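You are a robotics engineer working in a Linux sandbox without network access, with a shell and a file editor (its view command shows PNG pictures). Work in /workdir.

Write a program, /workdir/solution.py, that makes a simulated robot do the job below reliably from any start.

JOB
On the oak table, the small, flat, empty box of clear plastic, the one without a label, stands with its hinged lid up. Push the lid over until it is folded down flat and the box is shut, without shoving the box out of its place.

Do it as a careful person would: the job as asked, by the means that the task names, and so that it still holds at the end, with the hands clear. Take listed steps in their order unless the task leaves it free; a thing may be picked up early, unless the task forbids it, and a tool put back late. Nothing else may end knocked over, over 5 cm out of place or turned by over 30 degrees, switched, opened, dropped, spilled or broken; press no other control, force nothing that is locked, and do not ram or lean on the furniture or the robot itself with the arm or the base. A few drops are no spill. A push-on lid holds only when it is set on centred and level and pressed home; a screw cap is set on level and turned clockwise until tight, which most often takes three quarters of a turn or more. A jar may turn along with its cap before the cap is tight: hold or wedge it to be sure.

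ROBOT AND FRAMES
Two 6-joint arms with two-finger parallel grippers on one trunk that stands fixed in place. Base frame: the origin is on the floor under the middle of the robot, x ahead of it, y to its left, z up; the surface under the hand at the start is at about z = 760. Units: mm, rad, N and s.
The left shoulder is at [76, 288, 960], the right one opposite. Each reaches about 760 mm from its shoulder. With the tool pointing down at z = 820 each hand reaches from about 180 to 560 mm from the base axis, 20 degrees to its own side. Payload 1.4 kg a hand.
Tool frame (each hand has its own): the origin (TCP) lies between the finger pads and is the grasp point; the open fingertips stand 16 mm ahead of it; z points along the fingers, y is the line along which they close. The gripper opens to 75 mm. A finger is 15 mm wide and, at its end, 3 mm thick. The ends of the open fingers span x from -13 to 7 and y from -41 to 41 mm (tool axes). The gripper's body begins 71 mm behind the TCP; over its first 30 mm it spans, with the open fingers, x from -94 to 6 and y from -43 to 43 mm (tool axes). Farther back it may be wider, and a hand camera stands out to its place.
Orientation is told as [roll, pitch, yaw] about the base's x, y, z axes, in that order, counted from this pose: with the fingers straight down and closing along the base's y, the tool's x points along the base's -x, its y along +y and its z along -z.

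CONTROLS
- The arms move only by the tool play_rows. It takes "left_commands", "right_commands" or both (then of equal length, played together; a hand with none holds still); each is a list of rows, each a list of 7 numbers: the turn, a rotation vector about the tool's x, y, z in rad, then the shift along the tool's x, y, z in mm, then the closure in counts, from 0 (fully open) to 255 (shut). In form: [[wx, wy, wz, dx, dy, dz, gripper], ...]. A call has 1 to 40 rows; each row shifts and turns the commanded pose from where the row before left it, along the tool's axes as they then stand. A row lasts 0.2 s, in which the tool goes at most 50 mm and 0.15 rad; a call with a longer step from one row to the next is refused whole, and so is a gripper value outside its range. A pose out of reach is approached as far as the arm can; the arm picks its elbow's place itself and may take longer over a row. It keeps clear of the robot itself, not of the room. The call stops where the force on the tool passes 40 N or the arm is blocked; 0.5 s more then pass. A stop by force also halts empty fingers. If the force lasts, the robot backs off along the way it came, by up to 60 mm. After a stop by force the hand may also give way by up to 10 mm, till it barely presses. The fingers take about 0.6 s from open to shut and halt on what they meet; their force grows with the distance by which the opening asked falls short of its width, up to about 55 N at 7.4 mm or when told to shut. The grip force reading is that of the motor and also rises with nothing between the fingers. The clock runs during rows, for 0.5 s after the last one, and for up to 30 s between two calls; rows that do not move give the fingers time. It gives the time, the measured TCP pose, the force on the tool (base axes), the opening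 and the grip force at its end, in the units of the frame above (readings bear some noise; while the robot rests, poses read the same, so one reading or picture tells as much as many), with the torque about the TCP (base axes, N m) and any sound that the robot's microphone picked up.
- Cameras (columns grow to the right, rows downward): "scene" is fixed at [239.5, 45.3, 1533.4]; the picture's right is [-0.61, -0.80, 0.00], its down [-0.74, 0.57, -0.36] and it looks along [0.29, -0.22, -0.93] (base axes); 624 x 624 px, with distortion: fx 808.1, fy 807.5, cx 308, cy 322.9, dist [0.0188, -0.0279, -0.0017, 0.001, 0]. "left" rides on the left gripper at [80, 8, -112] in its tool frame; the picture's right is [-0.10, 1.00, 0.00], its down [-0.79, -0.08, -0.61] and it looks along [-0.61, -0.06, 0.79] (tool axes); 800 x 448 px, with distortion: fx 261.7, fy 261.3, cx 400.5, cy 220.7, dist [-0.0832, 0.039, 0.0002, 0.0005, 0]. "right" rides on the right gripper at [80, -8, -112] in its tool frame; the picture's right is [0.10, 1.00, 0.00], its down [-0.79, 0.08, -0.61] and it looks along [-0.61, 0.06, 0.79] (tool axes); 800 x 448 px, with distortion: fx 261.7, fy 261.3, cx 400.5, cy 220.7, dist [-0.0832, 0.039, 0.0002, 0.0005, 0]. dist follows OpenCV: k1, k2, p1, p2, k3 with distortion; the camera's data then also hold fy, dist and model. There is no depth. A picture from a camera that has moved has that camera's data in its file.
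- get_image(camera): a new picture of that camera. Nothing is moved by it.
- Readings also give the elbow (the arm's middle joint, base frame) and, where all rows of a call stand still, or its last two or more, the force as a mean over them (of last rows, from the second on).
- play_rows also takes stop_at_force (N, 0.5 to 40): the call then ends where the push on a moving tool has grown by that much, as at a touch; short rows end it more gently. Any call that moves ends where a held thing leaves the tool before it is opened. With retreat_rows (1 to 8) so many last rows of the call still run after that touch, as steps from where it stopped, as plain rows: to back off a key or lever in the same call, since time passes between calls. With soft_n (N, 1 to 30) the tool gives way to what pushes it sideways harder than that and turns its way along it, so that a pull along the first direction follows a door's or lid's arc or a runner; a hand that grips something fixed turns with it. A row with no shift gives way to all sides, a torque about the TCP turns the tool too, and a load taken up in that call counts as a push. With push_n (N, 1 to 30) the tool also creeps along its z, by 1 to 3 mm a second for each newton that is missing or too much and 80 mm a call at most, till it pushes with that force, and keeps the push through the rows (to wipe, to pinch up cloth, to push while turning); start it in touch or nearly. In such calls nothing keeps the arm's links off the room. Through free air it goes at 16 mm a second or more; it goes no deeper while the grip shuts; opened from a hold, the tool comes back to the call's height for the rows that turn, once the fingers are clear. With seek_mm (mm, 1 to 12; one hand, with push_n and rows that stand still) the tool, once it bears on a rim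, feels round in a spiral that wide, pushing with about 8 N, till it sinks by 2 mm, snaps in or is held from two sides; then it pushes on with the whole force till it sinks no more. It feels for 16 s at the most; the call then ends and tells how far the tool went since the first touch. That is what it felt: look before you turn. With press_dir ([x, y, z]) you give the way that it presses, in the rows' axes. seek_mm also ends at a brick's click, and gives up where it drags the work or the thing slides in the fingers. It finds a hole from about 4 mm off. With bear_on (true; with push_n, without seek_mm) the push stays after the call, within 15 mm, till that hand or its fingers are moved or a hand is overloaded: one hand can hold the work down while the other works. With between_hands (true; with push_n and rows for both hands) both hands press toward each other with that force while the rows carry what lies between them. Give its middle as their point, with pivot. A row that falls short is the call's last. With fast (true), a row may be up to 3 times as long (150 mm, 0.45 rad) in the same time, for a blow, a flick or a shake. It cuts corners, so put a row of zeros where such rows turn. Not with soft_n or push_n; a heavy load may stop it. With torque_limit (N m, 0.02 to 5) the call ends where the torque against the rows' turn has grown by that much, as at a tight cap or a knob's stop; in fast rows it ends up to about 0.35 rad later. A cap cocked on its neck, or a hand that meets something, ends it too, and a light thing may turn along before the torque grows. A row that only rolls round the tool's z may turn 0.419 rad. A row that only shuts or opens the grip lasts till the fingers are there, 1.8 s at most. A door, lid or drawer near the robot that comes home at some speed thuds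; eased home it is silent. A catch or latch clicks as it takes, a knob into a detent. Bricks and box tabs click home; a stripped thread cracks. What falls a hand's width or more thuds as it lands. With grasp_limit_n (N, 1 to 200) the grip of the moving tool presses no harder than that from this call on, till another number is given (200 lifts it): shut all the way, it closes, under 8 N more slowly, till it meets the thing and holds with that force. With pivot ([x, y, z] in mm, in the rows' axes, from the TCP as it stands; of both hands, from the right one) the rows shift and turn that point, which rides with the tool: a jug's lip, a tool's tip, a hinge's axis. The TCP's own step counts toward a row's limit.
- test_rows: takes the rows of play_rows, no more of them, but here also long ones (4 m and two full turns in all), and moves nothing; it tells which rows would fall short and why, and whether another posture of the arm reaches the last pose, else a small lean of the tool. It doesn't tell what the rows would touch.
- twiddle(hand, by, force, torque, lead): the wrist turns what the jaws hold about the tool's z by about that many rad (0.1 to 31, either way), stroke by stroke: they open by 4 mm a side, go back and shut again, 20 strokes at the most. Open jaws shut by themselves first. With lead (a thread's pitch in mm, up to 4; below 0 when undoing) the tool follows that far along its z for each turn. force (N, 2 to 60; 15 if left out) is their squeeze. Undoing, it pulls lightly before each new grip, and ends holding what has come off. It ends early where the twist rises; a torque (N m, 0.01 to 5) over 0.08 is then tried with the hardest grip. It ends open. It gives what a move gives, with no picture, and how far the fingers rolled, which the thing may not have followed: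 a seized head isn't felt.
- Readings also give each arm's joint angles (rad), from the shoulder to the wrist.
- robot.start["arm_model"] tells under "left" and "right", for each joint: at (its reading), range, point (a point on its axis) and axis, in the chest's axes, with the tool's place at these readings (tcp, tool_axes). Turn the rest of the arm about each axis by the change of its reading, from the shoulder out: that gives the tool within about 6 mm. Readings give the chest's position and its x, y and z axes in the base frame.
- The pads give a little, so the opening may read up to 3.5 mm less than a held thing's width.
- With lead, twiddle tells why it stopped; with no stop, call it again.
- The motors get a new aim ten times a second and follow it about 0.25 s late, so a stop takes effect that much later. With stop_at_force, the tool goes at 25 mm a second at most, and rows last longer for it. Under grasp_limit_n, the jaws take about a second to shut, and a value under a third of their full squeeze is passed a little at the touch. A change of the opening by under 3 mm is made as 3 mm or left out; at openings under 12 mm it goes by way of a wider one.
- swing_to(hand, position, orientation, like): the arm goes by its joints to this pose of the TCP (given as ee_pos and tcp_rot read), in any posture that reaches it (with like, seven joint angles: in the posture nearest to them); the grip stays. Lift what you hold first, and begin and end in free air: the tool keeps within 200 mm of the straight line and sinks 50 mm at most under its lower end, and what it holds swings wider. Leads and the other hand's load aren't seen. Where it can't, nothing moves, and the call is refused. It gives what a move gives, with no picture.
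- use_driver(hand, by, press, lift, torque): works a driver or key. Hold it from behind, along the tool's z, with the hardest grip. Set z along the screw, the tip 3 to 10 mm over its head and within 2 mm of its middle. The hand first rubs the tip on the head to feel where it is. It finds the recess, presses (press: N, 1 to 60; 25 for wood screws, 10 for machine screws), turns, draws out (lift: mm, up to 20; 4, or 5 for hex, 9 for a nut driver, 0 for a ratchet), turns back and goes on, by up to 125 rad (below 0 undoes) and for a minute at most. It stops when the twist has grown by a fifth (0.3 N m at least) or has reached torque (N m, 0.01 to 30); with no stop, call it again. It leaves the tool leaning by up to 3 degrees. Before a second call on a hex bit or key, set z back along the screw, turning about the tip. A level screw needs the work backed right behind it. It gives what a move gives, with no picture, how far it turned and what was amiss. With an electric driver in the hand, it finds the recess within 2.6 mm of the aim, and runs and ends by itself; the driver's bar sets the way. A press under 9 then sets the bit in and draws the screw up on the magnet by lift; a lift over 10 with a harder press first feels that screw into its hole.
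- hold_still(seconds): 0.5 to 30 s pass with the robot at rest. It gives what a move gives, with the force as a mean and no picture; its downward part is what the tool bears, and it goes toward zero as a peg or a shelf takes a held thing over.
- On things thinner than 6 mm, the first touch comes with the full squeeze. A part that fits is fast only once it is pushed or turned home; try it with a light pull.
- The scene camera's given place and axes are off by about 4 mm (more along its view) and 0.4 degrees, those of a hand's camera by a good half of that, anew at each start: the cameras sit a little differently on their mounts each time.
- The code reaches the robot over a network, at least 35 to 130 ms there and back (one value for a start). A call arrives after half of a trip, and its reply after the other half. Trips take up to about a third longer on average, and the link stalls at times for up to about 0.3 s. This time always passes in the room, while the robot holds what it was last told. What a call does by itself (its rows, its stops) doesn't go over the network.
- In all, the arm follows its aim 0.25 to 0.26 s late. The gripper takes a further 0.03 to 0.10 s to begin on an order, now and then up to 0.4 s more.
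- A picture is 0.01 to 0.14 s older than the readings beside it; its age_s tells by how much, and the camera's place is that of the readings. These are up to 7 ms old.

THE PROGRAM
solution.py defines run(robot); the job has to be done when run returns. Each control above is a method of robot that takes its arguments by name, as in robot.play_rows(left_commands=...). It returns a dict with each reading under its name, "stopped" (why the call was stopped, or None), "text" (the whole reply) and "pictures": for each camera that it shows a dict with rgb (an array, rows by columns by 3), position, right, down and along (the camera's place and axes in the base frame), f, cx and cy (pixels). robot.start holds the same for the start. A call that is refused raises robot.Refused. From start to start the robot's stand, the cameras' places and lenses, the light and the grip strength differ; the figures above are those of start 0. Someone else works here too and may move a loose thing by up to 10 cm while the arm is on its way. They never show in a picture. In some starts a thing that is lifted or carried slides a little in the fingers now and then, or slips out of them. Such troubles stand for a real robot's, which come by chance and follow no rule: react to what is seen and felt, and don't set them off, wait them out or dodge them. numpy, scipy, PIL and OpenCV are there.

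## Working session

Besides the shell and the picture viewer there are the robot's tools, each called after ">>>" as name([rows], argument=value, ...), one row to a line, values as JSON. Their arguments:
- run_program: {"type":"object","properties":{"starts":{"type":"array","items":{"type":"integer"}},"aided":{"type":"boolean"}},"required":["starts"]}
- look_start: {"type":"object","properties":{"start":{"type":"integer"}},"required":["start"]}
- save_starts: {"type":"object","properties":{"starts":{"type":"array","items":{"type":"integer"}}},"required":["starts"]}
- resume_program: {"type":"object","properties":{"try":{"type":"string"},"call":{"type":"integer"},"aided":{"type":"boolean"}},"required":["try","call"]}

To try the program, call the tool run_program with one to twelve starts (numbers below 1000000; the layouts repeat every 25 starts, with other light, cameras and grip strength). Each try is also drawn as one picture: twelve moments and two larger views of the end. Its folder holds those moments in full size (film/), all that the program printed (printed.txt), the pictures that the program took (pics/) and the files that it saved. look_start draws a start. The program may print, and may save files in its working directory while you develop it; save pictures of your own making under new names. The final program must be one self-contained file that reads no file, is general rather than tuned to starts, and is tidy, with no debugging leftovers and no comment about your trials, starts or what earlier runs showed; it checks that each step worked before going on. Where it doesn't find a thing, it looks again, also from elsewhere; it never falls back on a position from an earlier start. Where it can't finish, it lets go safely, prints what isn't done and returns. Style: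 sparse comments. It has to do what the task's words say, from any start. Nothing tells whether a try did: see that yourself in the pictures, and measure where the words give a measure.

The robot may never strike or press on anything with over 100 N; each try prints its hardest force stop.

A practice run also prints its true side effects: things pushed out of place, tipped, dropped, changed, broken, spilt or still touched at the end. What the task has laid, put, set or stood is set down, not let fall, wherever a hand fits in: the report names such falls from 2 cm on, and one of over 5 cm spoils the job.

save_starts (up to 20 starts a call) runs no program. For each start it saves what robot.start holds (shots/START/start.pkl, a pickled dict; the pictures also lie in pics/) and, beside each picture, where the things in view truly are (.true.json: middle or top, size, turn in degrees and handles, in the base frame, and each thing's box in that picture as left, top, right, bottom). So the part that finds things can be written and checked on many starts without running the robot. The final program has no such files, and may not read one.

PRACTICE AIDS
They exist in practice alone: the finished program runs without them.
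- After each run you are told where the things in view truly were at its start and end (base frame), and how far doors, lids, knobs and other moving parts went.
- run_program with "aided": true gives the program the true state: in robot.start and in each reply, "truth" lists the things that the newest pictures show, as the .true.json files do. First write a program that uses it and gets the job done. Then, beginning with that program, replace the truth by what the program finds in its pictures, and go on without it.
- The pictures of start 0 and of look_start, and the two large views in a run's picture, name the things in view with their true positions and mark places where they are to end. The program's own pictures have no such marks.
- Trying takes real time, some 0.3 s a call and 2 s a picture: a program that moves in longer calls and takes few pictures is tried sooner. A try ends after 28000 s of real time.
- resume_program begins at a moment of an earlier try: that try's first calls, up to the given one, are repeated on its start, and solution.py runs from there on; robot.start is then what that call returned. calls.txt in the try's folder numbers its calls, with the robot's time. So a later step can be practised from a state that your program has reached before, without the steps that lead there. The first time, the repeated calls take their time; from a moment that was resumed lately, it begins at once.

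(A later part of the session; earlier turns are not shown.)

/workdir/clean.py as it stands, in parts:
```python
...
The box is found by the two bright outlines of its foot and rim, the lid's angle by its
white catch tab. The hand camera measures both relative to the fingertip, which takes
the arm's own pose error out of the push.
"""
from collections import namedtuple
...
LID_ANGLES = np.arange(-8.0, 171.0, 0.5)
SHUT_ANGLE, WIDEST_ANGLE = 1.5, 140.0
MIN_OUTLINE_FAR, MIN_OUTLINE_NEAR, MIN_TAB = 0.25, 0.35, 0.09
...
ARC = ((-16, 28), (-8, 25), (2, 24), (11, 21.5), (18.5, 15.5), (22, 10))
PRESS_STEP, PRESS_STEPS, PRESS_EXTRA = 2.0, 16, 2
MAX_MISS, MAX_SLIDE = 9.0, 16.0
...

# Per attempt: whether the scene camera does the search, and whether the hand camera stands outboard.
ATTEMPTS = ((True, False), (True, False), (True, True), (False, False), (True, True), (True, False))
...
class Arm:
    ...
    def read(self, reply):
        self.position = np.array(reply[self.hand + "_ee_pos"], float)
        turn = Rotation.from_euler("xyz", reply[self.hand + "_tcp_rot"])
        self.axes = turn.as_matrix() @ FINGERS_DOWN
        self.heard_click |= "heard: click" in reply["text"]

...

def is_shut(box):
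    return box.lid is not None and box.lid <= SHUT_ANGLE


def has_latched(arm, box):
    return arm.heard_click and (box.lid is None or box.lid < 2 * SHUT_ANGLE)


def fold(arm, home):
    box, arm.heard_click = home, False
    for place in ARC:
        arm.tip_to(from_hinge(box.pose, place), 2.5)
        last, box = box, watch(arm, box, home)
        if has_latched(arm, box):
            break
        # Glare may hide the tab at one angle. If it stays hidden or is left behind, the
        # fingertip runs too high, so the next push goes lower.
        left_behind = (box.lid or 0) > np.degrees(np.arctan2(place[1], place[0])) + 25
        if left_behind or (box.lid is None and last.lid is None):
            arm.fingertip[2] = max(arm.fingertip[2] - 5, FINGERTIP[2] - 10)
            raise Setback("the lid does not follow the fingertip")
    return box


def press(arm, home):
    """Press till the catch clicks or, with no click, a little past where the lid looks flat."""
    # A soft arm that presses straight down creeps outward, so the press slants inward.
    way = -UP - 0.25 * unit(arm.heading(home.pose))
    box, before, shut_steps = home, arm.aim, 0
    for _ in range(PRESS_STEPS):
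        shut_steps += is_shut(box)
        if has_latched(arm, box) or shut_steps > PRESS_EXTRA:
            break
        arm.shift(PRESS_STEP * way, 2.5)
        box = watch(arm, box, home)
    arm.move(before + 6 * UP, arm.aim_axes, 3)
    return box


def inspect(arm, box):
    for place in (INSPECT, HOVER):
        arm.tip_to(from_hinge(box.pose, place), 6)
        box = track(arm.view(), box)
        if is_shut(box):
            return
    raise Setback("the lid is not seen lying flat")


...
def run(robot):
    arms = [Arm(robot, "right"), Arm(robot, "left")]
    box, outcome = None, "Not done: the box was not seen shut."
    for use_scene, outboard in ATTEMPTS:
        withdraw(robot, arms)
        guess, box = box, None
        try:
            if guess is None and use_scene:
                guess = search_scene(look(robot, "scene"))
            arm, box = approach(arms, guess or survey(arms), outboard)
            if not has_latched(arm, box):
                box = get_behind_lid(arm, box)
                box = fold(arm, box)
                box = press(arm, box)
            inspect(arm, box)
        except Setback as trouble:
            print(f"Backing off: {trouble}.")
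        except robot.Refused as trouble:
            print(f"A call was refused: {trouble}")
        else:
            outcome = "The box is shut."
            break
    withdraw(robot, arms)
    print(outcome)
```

View /workdir/m1.png

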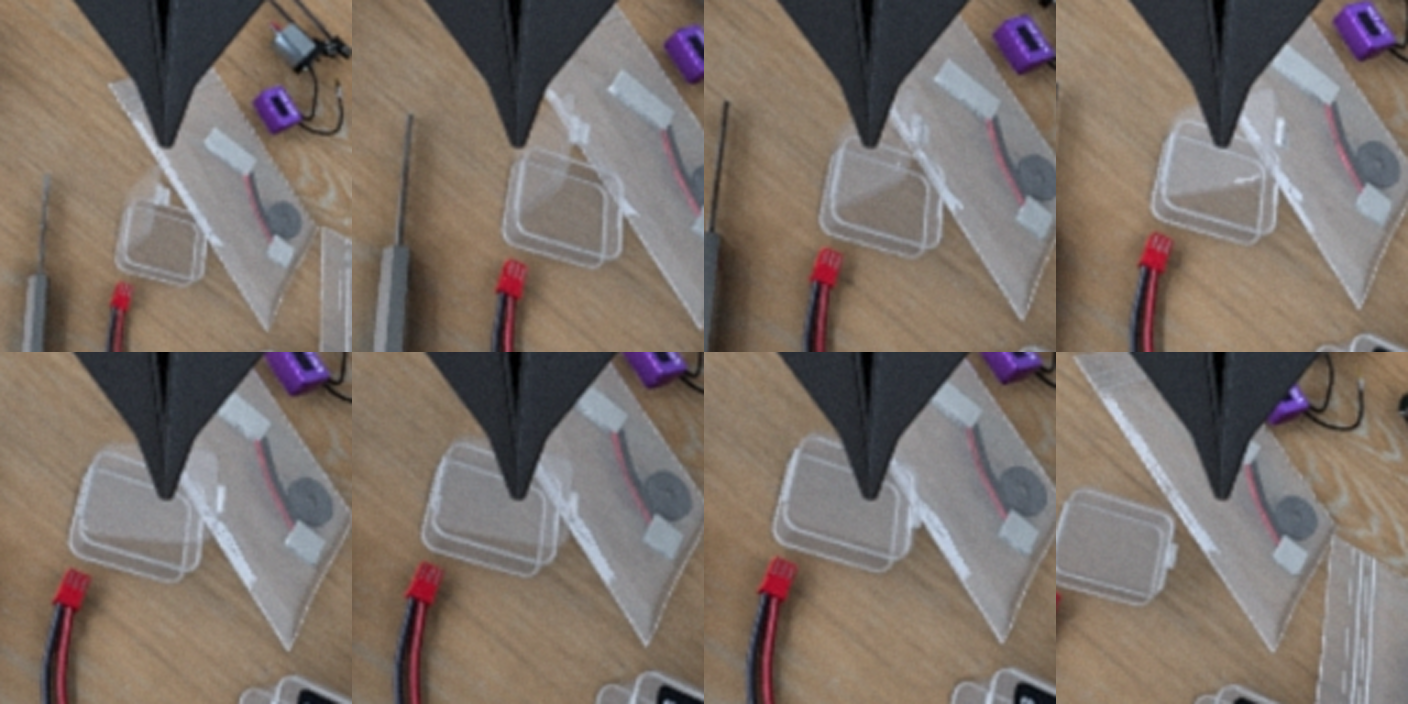

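```bash
cd /workdir && cp clean.py clean_v8.py && python3 - <<'EOF'
s=open('clean.py').read()
def rep(a,b):
    global s
    assert s.count(a)==1,(a,s.count(a))
    s=s.replace(a,b)
a=s.index('def is_shut(');b=s.index('def fold(')
s=s[:a]+'''def looks_shut(arm, box):
    return box.lid is not None and box.lid <= (CLICKED_ANGLE if arm.heard_click else SHUT_ANGLE)


'''+s[b:]
rep('SHUT_ANGLE, WIDEST_ANGLE = 1.5, 140.0','SHUT_ANGLE, CLICKED_ANGLE, WIDEST_ANGLE = 1.5, 6.0, 140.0')
rep('''        if has_latched(arm, box):
''','''        if arm.heard_click:
''')
rep('shut_steps += is_shut(box)','shut_steps += looks_shut(arm, box)')
rep('if has_latched(arm, box) or shut','if arm.heard_click or shut')
rep('        if is_shut(box):','        if looks_shut(arm, box):')
rep('if not has_latched(arm, box):','if not (arm.heard_click and looks_shut(arm, box)):')
rep('= 2.0, 16, 2','= 2.0, 16, 3')
rep('# Per attempt: whether the scene camera does the search, and whether the hand camera stands outboard.','# Per attempt: whether the scene camera searches, and whether the hand camera stands outboard.')
rep('''white catch tab. The hand camera measures both relative to the fingertip, which takes
the arm's own pose error out of the push.
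''','''white catch tab. The hand camera measures both relative to the fingertip, which takes
the arm's own pose error out of the push. The click of the catch ends the push.
''')
open('clean.py','w').write(s)
EOF
cp clean.py solution.py; python3 -c "import solution"; awk 'length>100' solution.py; python3 -m pyflakes solution.py 2>&1 | head; sed -n '1,50p' solution.py; sed -n '/^def track/,$p' solution.py
```

```text
python3.13: No module named pyflakes
"""Fold down the lid of the small clear box with the tip of one shut gripper.

The box is found by the two bright outlines of its foot and rim, the lid's angle by its
white catch tab. The hand camera measures both relative to the fingertip, which takes
the arm's own pose error out of the push. The click of the catch ends the push.
"""
from collections import namedtuple

import cv2
import numpy as np
from scipy.ndimage import gaussian_filter1d
from scipy.optimize import least_squares
from scipy.spatial.transform import Rotation

UP = np.array([0.0, 0.0, 1.0])
TABLE_Z = 760.0

# Box frame: origin under its middle, x from the hinge to the catch. Millimetres.
LENGTH, WIDTH, CORNER = 34.0, 27.7, 5.0
OUTLINE_HEIGHTS = (0.5, 10.4)
HINGE = np.array([-18.0, 0.0, 11.0])
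LID_LENGTH = 36.0
LID_ANGLES = np.arange(-8.0, 171.0, 0.5)
SHUT_ANGLE, CLICKED_ANGLE, WIDEST_ANGLE = 1.5, 6.0, 140.0
MIN_OUTLINE_FAR, MIN_OUTLINE_NEAR, MIN_TAB = 0.25, 0.35, 0.09
LINE_REACH = 2.2

# Places of the fingertip, as (ahead of, above) the hinge.
OVERVIEW, HOVER, READY, INSPECT = (-25, 95), (-28, 58), (-24, 28), (22, 40)
ARC = ((-16, 28), (-8, 25), (2, 24), (11, 21.5), (18.5, 15.5), (22, 10))
PRESS_STEP, PRESS_STEPS, PRESS_EXTRA = 2.0, 16, 3
MAX_MISS, MAX_SLIDE = 9.0, 16.0

FINGERTIP = np.array([4.0, 0.0, 16.0])
HAND_CAMERA = np.array([80.0, 0.0, -112.0])
FINGERS_DOWN = np.diag([-1.0, 1.0, -1.0])
PARKING = np.array([275.0, 280.0, TABLE_Z + 205])
SPARE_REACH = (28.0, 10.0)

# Per attempt: whether the scene camera searches, and whether the hand camera stands outboard.
ATTEMPTS = ((True, False), (True, False), (True, True), (False, False), (True, True), (True, False))

# pose is x, y, z, yaw and two small tilts; outline and tab tell how well they show, 0 for not
# at all; lid is in degrees, None where the tab isn't seen.
Box = namedtuple("Box", "pose outline lid tab")


class Setback(Exception):
    pass

def track(view, box):
    """Find the box again after a short move, over which it seems to drift by some millimetres."""
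    sideways, deep = np.arange(-15, 16), np.arange(-12, 13, 4)
    sight = box.pose[:3] - view.position
    shifts = np.stack(np.meshgrid(sideways, sideways, deep), -1).reshape(-1, 3)
    shifts = shifts @ [[1, 0, 0], [0, 1, 0], sight / np.linalg.norm(sight)]
    poses = box.pose + np.pad(shifts, ((0, 0), (0, 3)))
    nearest = poses[outline_score(view, poses).argmax()]
    seen = measure(view, fit_pose(view, nearest, (0.8, 0.8, 2.5, 0.03, 0.02, 0.02), 20))
    return seen if seen.outline > MIN_OUTLINE_NEAR else Box(box.pose, 0.0, None, 0.0)


class Arm:
    def __init__(self, robot, hand):
        self.robot, self.hand = robot, hand
        self.model = {key: np.array(value) for key, value in robot.start["arm_model"][hand].items()}
        self.chest = np.array(robot.start["chest position"])
        self.shoulder = self.chest + self.model["point"][0]
        self.fingertip = FINGERTIP.copy()
        self.parked = self.heard_click = False
        self.read(robot.start)
        self.aim, self.aim_axes = self.position, self.axes

    def read(self, reply):
        self.position = np.array(reply[self.hand + "_ee_pos"], float)
        turn = Rotation.from_euler("xyz", reply[self.hand + "_tcp_rot"])
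        self.axes = turn.as_matrix() @ FINGERS_DOWN
        self.heard_click |= "heard: click" in reply["text"]

    @property
    def tip(self):
        return self.position + self.axes @ self.fingertip

    def view(self):
        return look(self.robot, self.hand)

    def heading(self, point):
        return np.arctan2(point[1] - self.shoulder[1], point[0] - self.shoulder[0])

    def move(self, position, axes, step):
        shift = position - self.aim
        turn = Rotation.from_matrix(self.aim_axes.T @ axes).as_rotvec()
        count = int(max(np.linalg.norm(shift) / step, np.linalg.norm(turn) / 0.12)) + 1
        rows = []
        for i in range(count):
            frame = self.aim_axes @ Rotation.from_rotvec(turn * i / count).as_matrix()
            rows.append((np.r_[turn, shift @ frame] / count).tolist() + [255])
        rows.append([0.0] * 6 + [255])
        self.aim, self.aim_axes, self.parked = position, axes, False
        for first in range(0, len(rows), 40):
            reply = self.robot.play_rows(**{self.hand + "_commands": rows[first:first + 40]})
            self.read(reply)
            if reply["stopped"]:
                self.aim, self.aim_axes = self.position, self.axes
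                raise Setback(f"the {self.hand} arm was stopped: {reply['stopped']}")

    def shift(self, by, step):
        self.move(self.aim + by, self.aim_axes, step)

    def tip_to(self, point, step):
        """Shift by what the tip still lacks, which makes up for the sag of the joints."""
        self.shift(point - self.tip, step)

    def travel(self, point, axes):
        # A command that was cut short at the edge of reach leaves the aim out of date.
        if np.linalg.norm(self.position - self.aim) > 20:
            self.aim, self.aim_axes = self.position, self.axes
        self.move(point - axes @ FINGERTIP, axes, 28)

    def park(self):
        if self.parked:
            return
        # The tip dips as the arm begins to draw in, so it goes straight up first.
        for height, inward in ((60, 0.0), (100, 0.6)):
            rise = TABLE_Z + height - self.tip[2]
            if rise > 0:
                self.shift(rise * (UP - inward * unit(self.heading(self.tip))), 10)
        self.travel(PARKING * [1, np.sign(self.shoulder[1]), 1], FINGERS_DOWN)
        self.parked = True

    def leaning(self, point, yaw, lean):
        """Tool axes with this yaw, the fingers leaning away from the shoulder."""
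        tilt = Rotation.from_rotvec(lean * unit(self.heading(point) - np.pi / 2))
        return (tilt * Rotation.from_euler("z", yaw)).as_matrix() @ FINGERS_DOWN

    def reaches(self, point, axes):
        model = self.model
        joints = np.flatnonzero(np.ptp(model["range"], axis=1) > 0)
        low, high = (model["range"][joints] + [0.1, -0.1]).T

        def miss(angles):
            tcp, tool = model["tcp"], model["tool_axes"].T
            for j, angle in zip(joints[::-1], angles[::-1]):
                turn = cv2.Rodrigues(model["axis"][j] * (angle - model["at"][j]))[0]
                tcp, tool = model["point"][j] + turn @ (tcp - model["point"][j]), turn @ tool
            return np.r_[self.chest + tcp + tool @ FINGERTIP - point, 150 * (tool - axes).ravel()]

        fit = least_squares(miss, np.clip(model["at"][joints], low, high), bounds=(low, high),
                            max_nfev=40)
        return np.linalg.norm(fit.fun) < 1


def choose_posture(arms, pose, outboard):
    """The reachable posture that leans least, with the camera seeing the lid from the side."""
    options = []
    for arm in arms:
        askew = np.arccos(np.cos(arm.heading(pose) - pose[3]))
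        for lean in np.radians(np.arange(25, 61, 5)):
            for side in (-1, 1):
                axes = arm.leaning(pose, pose[3] + side * np.pi / 2, lean)
                camera = axes @ (HAND_CAMERA - FINGERTIP)
                wrong_side = (axes[1, 0] * arm.shoulder[1] > 0) != outboard
                if camera[2] > 40:
                    options.append((lean + 0.4 * askew + 0.3 * wrong_side, arm, axes))
    for spare in SPARE_REACH:
        for _, arm, axes in sorted(options, key=lambda option: option[0]):
            if all(arm.reaches(from_hinge(pose, place) + spare * unit(arm.heading(pose)), axes)
                   for place in (INSPECT, ARC[-1], OVERVIEW)):
                return arm, axes
    raise Setback("the box is out of reach")


def bring(arms, arm, point, axes):
    # A wide roll goes by way of the parking pose, or it might run into the wrist's stop.
    wide_roll = Rotation.from_matrix(arm.axes.T @ axes).magnitude() > 2
    for other in arms:
        if other is not arm or wide_roll:
            other.park()
    arm.travel(point, axes)


def survey(arms):
    for arm in arms:
        side = np.sign(arm.shoulder[1])
        for x, y in ((540, 40), (540, 190), (400, 190), (400, 40)):
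            point = np.array([x, side * y, TABLE_Z + 120])
            bring(arms, arm, point, arm.leaning(point, arm.heading(point) + side * np.pi / 2, 0.5))
            box = search_near(arm.view(), point + [30, -30 * side, 0])
            if box and box.lid is not None:
                return box
    raise Setback("the box was not found")


def approach(arms, box, outboard):
    """Bring a hand over the box and find it in that hand's camera, following it if it has moved."""
    for _ in range(3):
        arm, axes = choose_posture(arms, box.pose, outboard)
        for offset in (0, 40):
            aside = -offset * axes[:, 0] * [1, 1, 0]
            bring(arms, arm, from_hinge(box.pose, OVERVIEW) + aside, axes)
            seen = search_near(arm.view(), box.pose)
            if seen and seen.lid is not None:
                break
        else:
            raise Setback("the hand camera does not show the box")
        change, box = seen.pose - box.pose, seen
        if np.linalg.norm(change[:2]) < 30 and np.cos(change[3]) > 0.95:
            return arm, box
    raise Setback("the box does not stay in one place")


def steer(arm, box, place):
    arm.tip_to(from_hinge(box.pose, place), 8)
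    box = track(arm.view(), box)
    if not box.outline:
        raise Setback("the box is no longer where it was seen")
    return box


def get_behind_lid(arm, box):
    if box.lid > WIDEST_ANGLE:
        raise Setback("the lid lies too far back to get behind it")
    recline = LID_LENGTH * (unit(np.radians(max(box.lid, 90)))[:2] - [0, 1])
    box = steer(arm, box, HOVER + recline)
    for _ in range(4):
        box = steer(arm, box, READY + recline)
        if np.linalg.norm(from_hinge(box.pose, READY + recline) - arm.tip) < MAX_MISS:
            return box
    raise Setback("the fingertip does not get behind the lid")


def watch(arm, box, home):
    box = track(arm.view(), box)
    if np.linalg.norm((box.pose - home.pose)[:2]) > MAX_SLIDE:
        raise Setback("the box began to slide")
    return box


def looks_shut(arm, box):
    return box.lid is not None and box.lid <= (CLICKED_ANGLE if arm.heard_click else SHUT_ANGLE)


def fold(arm, home):
    box, arm.heard_click = home, False
    for place in ARC:
        arm.tip_to(from_hinge(box.pose, place), 2.5)
        last, box = box, watch(arm, box, home)
        if arm.heard_click:
            break
        # Glare may hide the tab at one angle. If it stays hidden or is left behind, the
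        # fingertip runs too high, so the next push goes lower.
        left_behind = (box.lid or 0) > np.degrees(np.arctan2(place[1], place[0])) + 25
        if left_behind or (box.lid is None and last.lid is None):
            arm.fingertip[2] = max(arm.fingertip[2] - 5, FINGERTIP[2] - 10)
            raise Setback("the lid does not follow the fingertip")
    return box


def press(arm, home):
    """Press till the catch clicks or, with no click, a little past where the lid looks flat."""
    # A soft arm that presses straight down creeps outward, so the press slants inward.
    way = -UP - 0.25 * unit(arm.heading(home.pose))
    box, before, shut_steps = home, arm.aim, 0
    for _ in range(PRESS_STEPS):
        shut_steps += looks_shut(arm, box)
        if arm.heard_click or shut_steps > PRESS_EXTRA:
            break
        arm.shift(PRESS_STEP * way, 2.5)
        box = watch(arm, box, home)
    arm.move(before + 6 * UP, arm.aim_axes, 3)
    return box


def inspect(arm, box):
    for place in (INSPECT, HOVER):
        arm.tip_to(from_hinge(box.pose, place), 6)
        box = track(arm.view(), box)
        if looks_shut(arm, box):
            return
    raise Setback("the lid is not seen lying flat")


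def withdraw(robot, arms):
    for arm in arms:
        try:
            arm.park()
        except (Setback, robot.Refused) as trouble:
            print(f"The {arm.hand} hand is not fully withdrawn: {trouble}")


def run(robot):
    arms = [Arm(robot, "right"), Arm(robot, "left")]
    box, outcome = None, "Not done: the box was not seen shut."
    for use_scene, outboard in ATTEMPTS:
        withdraw(robot, arms)
        guess, box = box, None
        try:
            if guess is None and use_scene:
                guess = search_scene(look(robot, "scene"))
            arm, box = approach(arms, guess or survey(arms), outboard)
            if not (arm.heard_click and looks_shut(arm, box)):
                box = get_behind_lid(arm, box)
                box = fold(arm, box)
                box = press(arm, box)
            inspect(arm, box)
        except Setback as trouble:
            print(f"Backing off: {trouble}.")
        except robot.Refused as trouble:
            print(f"A call was refused: {trouble}")
        else:
            outcome = "The box is shut."
            break
    withdraw(robot, arms)
    print(outcome)
```

```bash
cd /workdir && cmp clean.py solution.py && wc -l solution.py && cat solution.py
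```

```text
504 solution.py
"""Fold down the lid of the small clear box with the tip of one shut gripper.

The box is found by the two bright outlines of its foot and rim, the lid's angle by its
white catch tab. The hand camera measures both relative to the fingertip, which takes
the arm's own pose error out of the push. The click of the catch ends the push.
"""
from collections import namedtuple

import cv2
import numpy as np
from scipy.ndimage import gaussian_filter1d
from scipy.optimize import least_squares
from scipy.spatial.transform import Rotation

UP = np.array([0.0, 0.0, 1.0])
TABLE_Z = 760.0

# Box frame: origin under its middle, x from the hinge to the catch. Millimetres.
LENGTH, WIDTH, CORNER = 34.0, 27.7, 5.0
OUTLINE_HEIGHTS = (0.5, 10.4)
HINGE = np.array([-18.0, 0.0, 11.0])
LID_LENGTH = 36.0
LID_ANGLES = np.arange(-8.0, 171.0, 0.5)
SHUT_ANGLE, CLICKED_ANGLE, WIDEST_ANGLE = 1.5, 6.0, 140.0
MIN_OUTLINE_FAR, MIN_OUTLINE_NEAR, MIN_TAB = 0.25, 0.35, 0.09
LINE_REACH = 2.2

# Places of the fingertip, as (ahead of, above) the hinge.
OVERVIEW, HOVER, READY, INSPECT = (-25, 95), (-28, 58), (-24, 28), (22, 40)
ARC = ((-16, 28), (-8, 25), (2, 24), (11, 21.5), (18.5, 15.5), (22, 10))
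PRESS_STEP, PRESS_STEPS, PRESS_EXTRA = 2.0, 16, 3
MAX_MISS, MAX_SLIDE = 9.0, 16.0

FINGERTIP = np.array([4.0, 0.0, 16.0])
HAND_CAMERA = np.array([80.0, 0.0, -112.0])
FINGERS_DOWN = np.diag([-1.0, 1.0, -1.0])
PARKING = np.array([275.0, 280.0, TABLE_Z + 205])
SPARE_REACH = (28.0, 10.0)

# Per attempt: whether the scene camera searches, and whether the hand camera stands outboard.
ATTEMPTS = ((True, False), (True, False), (True, True), (False, False), (True, True), (True, False))

# pose is x, y, z, yaw and two small tilts; outline and tab tell how well they show, 0 for not
# at all; lid is in degrees, None where the tab isn't seen.
Box = namedtuple("Box", "pose outline lid tab")


class Setback(Exception):
    pass


def unit(angle):
    return np.array([np.cos(angle), np.sin(angle), 0.0])


class View:
    def __init__(self, picture):
        self.position = np.array(picture["position"], float)
        self.axes = np.array([picture["right"], picture["down"], picture["along"]], float)
        self.focal = np.array([picture["f"], picture.get("fy", picture["f"])])
        self.centre = np.array([picture["cx"], picture["cy"]])
        self.dist = picture.get("dist", np.zeros(5))
        # Clear plastic stands out from oak in blue and green, hardly in red.
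        rgb = np.asarray(picture["rgb"], np.float32)
        self.light = np.log(cv2.GaussianBlur(rgb @ np.float32([0, 0.4, 0.6]), (0, 0), 0.6) + 12)
        warmth = rgb[..., 0] - rgb[..., 2]
        self.oak = np.median(self.light[warmth >= np.percentile(warmth, 70)])

    def project(self, points):
        q = (points - self.position) @ self.axes.T
        x, y = (np.clip(q[..., i] / np.maximum(q[..., 2], 1.0), -3, 3) for i in (0, 1))
        k1, k2, p1, p2, k3 = self.dist
        r2 = np.minimum(x * x + y * y, 1.5 * np.sum((self.centre / self.focal) ** 2))
        gain = 1 + r2 * (k1 + r2 * (k2 + r2 * k3))
        return self.centre + self.focal * np.stack(
            [x * gain + 2 * p1 * x * y + p2 * (r2 + 2 * x * x),
             y * gain + 2 * p2 * x * y + p1 * (r2 + 2 * y * y)], -1)

    def sample(self, pixels):
        return cv2.remap(self.light, pixels.astype(np.float32), None, cv2.INTER_LINEAR)

    def pixels_per_mm(self, point):
        return self.focal[0] / max((point - self.position) @ self.axes[2], 1.0)


def look(robot, camera):
    return View(robot.get_image(camera=camera)["pictures"][camera])


def rounded_outline(spacing):
    points, normals = [], []
    half = np.array([LENGTH / 2 - CORNER, WIDTH / 2 - CORNER, 0.0])
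    for side in range(4):
        out, along = unit(side * np.pi / 2), unit((side + 1) * np.pi / 2)
        for s in np.linspace(-1, 1, round(2 * abs(half @ along) / spacing) + 1):
            points.append(half * (out + s * along) + CORNER * out)
            normals.append(out)
        for s in (1 / 3, 2 / 3):
            normals.append(unit((side + s) * np.pi / 2))
            points.append(half * (out + along) + CORNER * normals[-1])
    return np.array(points), np.array(normals)


RING, RING_NORMALS = rounded_outline(2.0)
EDGES = np.vstack([RING + height * UP for height in OUTLINE_HEIGHTS])
EDGE_TANGENTS = np.tile(np.cross(RING_NORMALS, UP), (2, 1))


def to_base(pose, points):
    axes = Rotation.from_euler("zyx", pose[..., 3:]).as_matrix()
    return points @ np.swapaxes(axes, -1, -2) + pose[..., None, :3]


def from_hinge(pose, place):
    return to_base(pose, HINGE + [[place[0], 0.0, place[1]]])[0]


def crosswise(ways):
    return ways[..., ::-1] * [1, -1] / (np.linalg.norm(ways, axis=-1, keepdims=True) + 1e-9)


def ridge(middle, one_side, other_side):
    """How much a place looks like a thin bright line on a ground that isn't dark."""
    high, low = np.maximum(one_side, other_side), np.minimum(one_side, other_side)
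    rise = middle - 0.75 * high - 0.25 * low
    return rise / (np.abs(rise) + 0.06) * np.clip(3 - 4 * np.abs(middle - low), 0, 1)


def outline_score(view, poses):
    pixels = view.project(to_base(poses, EDGES))
    across = crosswise(view.project(to_base(poses, EDGES + 0.1 * EDGE_TANGENTS)) - pixels)
    # Where foot and rim blur into one band, the ground is sampled beyond both.
    gap = np.sum((np.roll(pixels, len(RING), -2) - pixels) * across, -1, keepdims=True)
    gap *= np.abs(gap) < 5
    sides = [np.minimum(view.sample(pixels + s * across * LINE_REACH),
                        view.sample(pixels + s * across * (LINE_REACH + np.maximum(s * gap, 0))))
             for s in (-1, 1)]
    return ridge(view.sample(pixels), *sides).mean(-1)


def fit_pose(view, pose, spread, rounds):
    """Cross-entropy search round a pose; height is varied along the line of sight."""
    rng = np.random.default_rng(0)
    sight = pose[:3] - view.position
    basis = np.diag(np.array(spread, float))
    basis[2, :3] = spread[2] * sight / abs(sight[2])
    mean, cov = np.zeros(6), np.eye(6)
    for _ in range(rounds):
        draws = rng.multivariate_normal(mean, cov, 160)
        merit = outline_score(view, pose + draws @ basis) - 0.002 * (draws ** 2).sum(1)
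        best = draws[np.argsort(-merit)[:20]]
        cov = 0.3 * cov + 0.7 * (best - mean).T @ (best - mean) / len(best)
        mean = best.mean(0)
    return pose + mean @ basis


def measure(view, pose):
    """The box at this pose, with the lid's angle read from the tab along its arc."""
    turn = np.radians(LID_ANGLES)
    tabs = HINGE + LID_LENGTH * np.stack([np.cos(turn), 0 * turn, np.sin(turn)], -1)
    pixels = view.project(to_base(pose, tabs))
    along = view.project(to_base(pose, tabs + [0, 1, 0])) - pixels
    across = crosswise(along) * view.pixels_per_mm(pose[:3] + 25 * UP)
    floor = np.percentile(view.sample(view.project(to_base(pose[None], EDGES))), 30) - 0.2

    def patch(alongs, acrosses):
        a, b = (grid.reshape(-1, 1, 1) for grid in np.meshgrid(alongs, acrosses))
        return np.maximum(view.sample(pixels + a * along + b * across), floor).mean(0)

    span, thickness = np.linspace(-2.5, 2.5, 5), (-1, 0, 1)
    around = np.array([patch(span, (3.5 * s, 4.5 * s)) for s in (-1, 1)]
                      + [patch((6 * s, 7.5 * s), thickness) for s in (-1, 1)])
    contrast = patch(span, thickness) - 0.75 * around.max(0) - 0.25 * np.median(around, 0)
    contrast = gaussian_filter1d(contrast, 3)
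    lid = LID_ANGLES[contrast.argmax()] if contrast.max() > MIN_TAB else None
    return Box(pose, outline_score(view, pose[None])[0], lid, contrast.max())


def ridge_maps(plan, directions):
    def beside(step):
        return np.minimum(*(cv2.warpAffine(plan, np.c_[np.eye(2), n * step[:2]], plan.shape[::-1])
                            for n in (1, 2)))

    steps = [LINE_REACH * unit(k * np.pi / directions) for k in range(directions)]
    ridges = [np.maximum(ridge(plan, beside(step), beside(-step)), -0.1) for step in steps]
    return np.array([cv2.GaussianBlur(r, (0, 0), 0.8) for r in ridges])


def likely_poses(view, middle, reach, heights, count=8):
    """Match the outline at every place and yaw in plan views of the table."""
    pad, directions, yaws = 22, 12, np.radians(np.arange(0, 180, 5))
    xs, ys = (np.arange(-r - pad, r + pad) + m for m, r in zip(middle, reach))
    rows, cols = len(ys) - 2 * pad, len(xs) - 2 * pad
    found = []
    for z in heights:
        grid = np.stack(np.meshgrid(xs, ys, [z]), -1)[:, :, 0]
        plans = [view.sample(view.project(grid + h * UP)) for h in OUTLINE_HEIGHTS]
        maps = sum(ridge_maps(plan, directions) for plan in plans)
        votes = np.zeros((len(yaws), rows, cols), np.float32)
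        for vote, yaw in zip(votes, yaws):
            turn = Rotation.from_euler("z", yaw)
            for (x, y, _), (nx, ny, _) in zip(np.rint(turn.apply(RING) + pad).astype(int),
                                              turn.apply(RING_NORMALS)):
                direction = round(np.arctan2(ny, nx) / np.pi * directions) % directions
                vote += maps[direction, y:y + rows, x:x + cols]
        # An empty box without a label has nothing dark inside its rim.
        darkest = cv2.erode(plans[1], cv2.getStructuringElement(cv2.MORPH_ELLIPSE, (19, 19)))
        clear = darkest > np.maximum(cv2.blur(plans[1], (35, 35)), view.oak) - 0.35
        best = votes.max(0) * clear[pad:-pad, pad:-pad]
        for _ in range(count):
            row, col = np.unravel_index(best.argmax(), best.shape)
            pose = [xs[col + pad], ys[row + pad], z, yaws[votes[:, row, col].argmax()], 0, 0]
            found.append((best[row, col], np.array(pose)))
            cv2.circle(best, (int(col), int(row)), 6, 0, -1)
    return [pose for _, pose in sorted(found, key=lambda f: -f[0])[:count]]


def likeness(box):
    upright = box.lid is not None and abs(box.lid - 90) < 15
    return box.outline + 0.6 * min(box.tab, 0.25) + 0.05 * upright


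def best_box(view, poses, min_outline):
    boxes = [measure(view, pose + [0, 0, 0, flip, 0, 0]) for pose in poses for flip in (0, np.pi)]
    boxes = [box for box in boxes if box.outline > min_outline]
    return max(boxes, key=likeness, default=None)


def search_scene(view):
    poses = likely_poses(view, (500, 0), (260, 400), [TABLE_Z])
    poses = [fit_pose(view, pose, (1, 1, 0, 0.05, 0, 0), 8) for pose in poses]
    return best_box(view, poses, MIN_OUTLINE_FAR)


def search_near(view, middle):
    poses = likely_poses(view, middle, (130, 130), TABLE_Z + np.arange(-18, 28, 9))
    poses = [fit_pose(view, pose, (1.5, 1.5, 5, 0.06, 0.06, 0.06), 20) for pose in poses]
    return best_box(view, poses, MIN_OUTLINE_NEAR)


def track(view, box):
    """Find the box again after a short move, over which it seems to drift by some millimetres."""
    sideways, deep = np.arange(-15, 16), np.arange(-12, 13, 4)
    sight = box.pose[:3] - view.position
    shifts = np.stack(np.meshgrid(sideways, sideways, deep), -1).reshape(-1, 3)
    shifts = shifts @ [[1, 0, 0], [0, 1, 0], sight / np.linalg.norm(sight)]
    poses = box.pose + np.pad(shifts, ((0, 0), (0, 3)))
    nearest = poses[outline_score(view, poses).argmax()]
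    seen = measure(view, fit_pose(view, nearest, (0.8, 0.8, 2.5, 0.03, 0.02, 0.02), 20))
    return seen if seen.outline > MIN_OUTLINE_NEAR else Box(box.pose, 0.0, None, 0.0)


class Arm:
    def __init__(self, robot, hand):
        self.robot, self.hand = robot, hand
        self.model = {key: np.array(value) for key, value in robot.start["arm_model"][hand].items()}
        self.chest = np.array(robot.start["chest position"])
        self.shoulder = self.chest + self.model["point"][0]
        self.fingertip = FINGERTIP.copy()
        self.parked = self.heard_click = False
        self.read(robot.start)
        self.aim, self.aim_axes = self.position, self.axes

    def read(self, reply):
        self.position = np.array(reply[self.hand + "_ee_pos"], float)
        turn = Rotation.from_euler("xyz", reply[self.hand + "_tcp_rot"])
        self.axes = turn.as_matrix() @ FINGERS_DOWN
        self.heard_click |= "heard: click" in reply["text"]

    @property
    def tip(self):
        return self.position + self.axes @ self.fingertip

    def view(self):
        return look(self.robot, self.hand)

    def heading(self, point):
        return np.arctan2(point[1] - self.shoulder[1], point[0] - self.shoulder[0])

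    def move(self, position, axes, step):
        shift = position - self.aim
        turn = Rotation.from_matrix(self.aim_axes.T @ axes).as_rotvec()
        count = int(max(np.linalg.norm(shift) / step, np.linalg.norm(turn) / 0.12)) + 1
        rows = []
        for i in range(count):
            frame = self.aim_axes @ Rotation.from_rotvec(turn * i / count).as_matrix()
            rows.append((np.r_[turn, shift @ frame] / count).tolist() + [255])
        rows.append([0.0] * 6 + [255])
        self.aim, self.aim_axes, self.parked = position, axes, False
        for first in range(0, len(rows), 40):
            reply = self.robot.play_rows(**{self.hand + "_commands": rows[first:first + 40]})
            self.read(reply)
            if reply["stopped"]:
                self.aim, self.aim_axes = self.position, self.axes
                raise Setback(f"the {self.hand} arm was stopped: {reply['stopped']}")

    def shift(self, by, step):
        self.move(self.aim + by, self.aim_axes, step)

    def tip_to(self, point, step):
        """Shift by what the tip still lacks, which makes up for the sag of the joints."""
        self.shift(point - self.tip, step)

    def travel(self, point, axes):
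        # A command that was cut short at the edge of reach leaves the aim out of date.
        if np.linalg.norm(self.position - self.aim) > 20:
            self.aim, self.aim_axes = self.position, self.axes
        self.move(point - axes @ FINGERTIP, axes, 28)

    def park(self):
        if self.parked:
            return
        # The tip dips as the arm begins to draw in, so it goes straight up first.
        for height, inward in ((60, 0.0), (100, 0.6)):
            rise = TABLE_Z + height - self.tip[2]
            if rise > 0:
                self.shift(rise * (UP - inward * unit(self.heading(self.tip))), 10)
        self.travel(PARKING * [1, np.sign(self.shoulder[1]), 1], FINGERS_DOWN)
        self.parked = True

    def leaning(self, point, yaw, lean):
        """Tool axes with this yaw, the fingers leaning away from the shoulder."""
        tilt = Rotation.from_rotvec(lean * unit(self.heading(point) - np.pi / 2))
        return (tilt * Rotation.from_euler("z", yaw)).as_matrix() @ FINGERS_DOWN

    def reaches(self, point, axes):
        model = self.model
        joints = np.flatnonzero(np.ptp(model["range"], axis=1) > 0)
        low, high = (model["range"][joints] + [0.1, -0.1]).T

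        def miss(angles):
            tcp, tool = model["tcp"], model["tool_axes"].T
            for j, angle in zip(joints[::-1], angles[::-1]):
                turn = cv2.Rodrigues(model["axis"][j] * (angle - model["at"][j]))[0]
                tcp, tool = model["point"][j] + turn @ (tcp - model["point"][j]), turn @ tool
            return np.r_[self.chest + tcp + tool @ FINGERTIP - point, 150 * (tool - axes).ravel()]

        fit = least_squares(miss, np.clip(model["at"][joints], low, high), bounds=(low, high),
                            max_nfev=40)
        return np.linalg.norm(fit.fun) < 1


def choose_posture(arms, pose, outboard):
    """The reachable posture that leans least, with the camera seeing the lid from the side."""
    options = []
    for arm in arms:
        askew = np.arccos(np.cos(arm.heading(pose) - pose[3]))
        for lean in np.radians(np.arange(25, 61, 5)):
            for side in (-1, 1):
                axes = arm.leaning(pose, pose[3] + side * np.pi / 2, lean)
                camera = axes @ (HAND_CAMERA - FINGERTIP)
                wrong_side = (axes[1, 0] * arm.shoulder[1] > 0) != outboard
                if camera[2] > 40:
                    options.append((lean + 0.4 * askew + 0.3 * wrong_side, arm, axes))
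    for spare in SPARE_REACH:
        for _, arm, axes in sorted(options, key=lambda option: option[0]):
            if all(arm.reaches(from_hinge(pose, place) + spare * unit(arm.heading(pose)), axes)
                   for place in (INSPECT, ARC[-1], OVERVIEW)):
                return arm, axes
    raise Setback("the box is out of reach")


def bring(arms, arm, point, axes):
    # A wide roll goes by way of the parking pose, or it might run into the wrist's stop.
    wide_roll = Rotation.from_matrix(arm.axes.T @ axes).magnitude() > 2
    for other in arms:
        if other is not arm or wide_roll:
            other.park()
    arm.travel(point, axes)


def survey(arms):
    for arm in arms:
        side = np.sign(arm.shoulder[1])
        for x, y in ((540, 40), (540, 190), (400, 190), (400, 40)):
            point = np.array([x, side * y, TABLE_Z + 120])
            bring(arms, arm, point, arm.leaning(point, arm.heading(point) + side * np.pi / 2, 0.5))
            box = search_near(arm.view(), point + [30, -30 * side, 0])
            if box and box.lid is not None:
                return box
    raise Setback("the box was not found")


def approach(arms, box, outboard):
    """Bring a hand over the box and find it in that hand's camera, following it if it has moved."""
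    for _ in range(3):
        arm, axes = choose_posture(arms, box.pose, outboard)
        for offset in (0, 40):
            aside = -offset * axes[:, 0] * [1, 1, 0]
            bring(arms, arm, from_hinge(box.pose, OVERVIEW) + aside, axes)
            seen = search_near(arm.view(), box.pose)
            if seen and seen.lid is not None:
                break
        else:
            raise Setback("the hand camera does not show the box")
        change, box = seen.pose - box.pose, seen
        if np.linalg.norm(change[:2]) < 30 and np.cos(change[3]) > 0.95:
            return arm, box
    raise Setback("the box does not stay in one place")


def steer(arm, box, place):
    arm.tip_to(from_hinge(box.pose, place), 8)
    box = track(arm.view(), box)
    if not box.outline:
        raise Setback("the box is no longer where it was seen")
    return box


def get_behind_lid(arm, box):
    if box.lid > WIDEST_ANGLE:
        raise Setback("the lid lies too far back to get behind it")
    recline = LID_LENGTH * (unit(np.radians(max(box.lid, 90)))[:2] - [0, 1])
    box = steer(arm, box, HOVER + recline)
    for _ in range(4):
        box = steer(arm, box, READY + recline)
        if np.linalg.norm(from_hinge(box.pose, READY + recline) - arm.tip) < MAX_MISS:
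            return box
    raise Setback("the fingertip does not get behind the lid")


def watch(arm, box, home):
    box = track(arm.view(), box)
    if np.linalg.norm((box.pose - home.pose)[:2]) > MAX_SLIDE:
        raise Setback("the box began to slide")
    return box


def looks_shut(arm, box):
    return box.lid is not None and box.lid <= (CLICKED_ANGLE if arm.heard_click else SHUT_ANGLE)


def fold(arm, home):
    box, arm.heard_click = home, False
    for place in ARC:
        arm.tip_to(from_hinge(box.pose, place), 2.5)
        last, box = box, watch(arm, box, home)
        if arm.heard_click:
            break
        # Glare may hide the tab at one angle. If it stays hidden or is left behind, the
        # fingertip runs too high, so the next push goes lower.
        left_behind = (box.lid or 0) > np.degrees(np.arctan2(place[1], place[0])) + 25
        if left_behind or (box.lid is None and last.lid is None):
            arm.fingertip[2] = max(arm.fingertip[2] - 5, FINGERTIP[2] - 10)
            raise Setback("the lid does not follow the fingertip")
    return box


def press(arm, home):
    """Press till the catch clicks or, with no click, a little past where the lid looks flat."""
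    # A soft arm that presses straight down creeps outward, so the press slants inward.
    way = -UP - 0.25 * unit(arm.heading(home.pose))
    box, before, shut_steps = home, arm.aim, 0
    for _ in range(PRESS_STEPS):
        shut_steps += looks_shut(arm, box)
        if arm.heard_click or shut_steps > PRESS_EXTRA:
            break
        arm.shift(PRESS_STEP * way, 2.5)
        box = watch(arm, box, home)
    arm.move(before + 6 * UP, arm.aim_axes, 3)
    return box


def inspect(arm, box):
    for place in (INSPECT, HOVER):
        arm.tip_to(from_hinge(box.pose, place), 6)
        box = track(arm.view(), box)
        if looks_shut(arm, box):
            return
    raise Setback("the lid is not seen lying flat")


def withdraw(robot, arms):
    for arm in arms:
        try:
            arm.park()
        except (Setback, robot.Refused) as trouble:
            print(f"The {arm.hand} hand is not fully withdrawn: {trouble}")


def run(robot):
    arms = [Arm(robot, "right"), Arm(robot, "left")]
    box, outcome = None, "Not done: the box was not seen shut."
    for use_scene, outboard in ATTEMPTS:
        withdraw(robot, arms)
        guess, box = box, None
        try:
            if guess is None and use_scene:
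                guess = search_scene(look(robot, "scene"))
            arm, box = approach(arms, guess or survey(arms), outboard)
            if not (arm.heard_click and looks_shut(arm, box)):
                box = get_behind_lid(arm, box)
                box = fold(arm, box)
                box = press(arm, box)
            inspect(arm, box)
        except Setback as trouble:
            print(f"Backing off: {trouble}.")
        except robot.Refused as trouble:
            print(f"A call was refused: {trouble}")
        else:
            outcome = "The box is shut."
            break
    withdraw(robot, arms)
    print(outcome)
```

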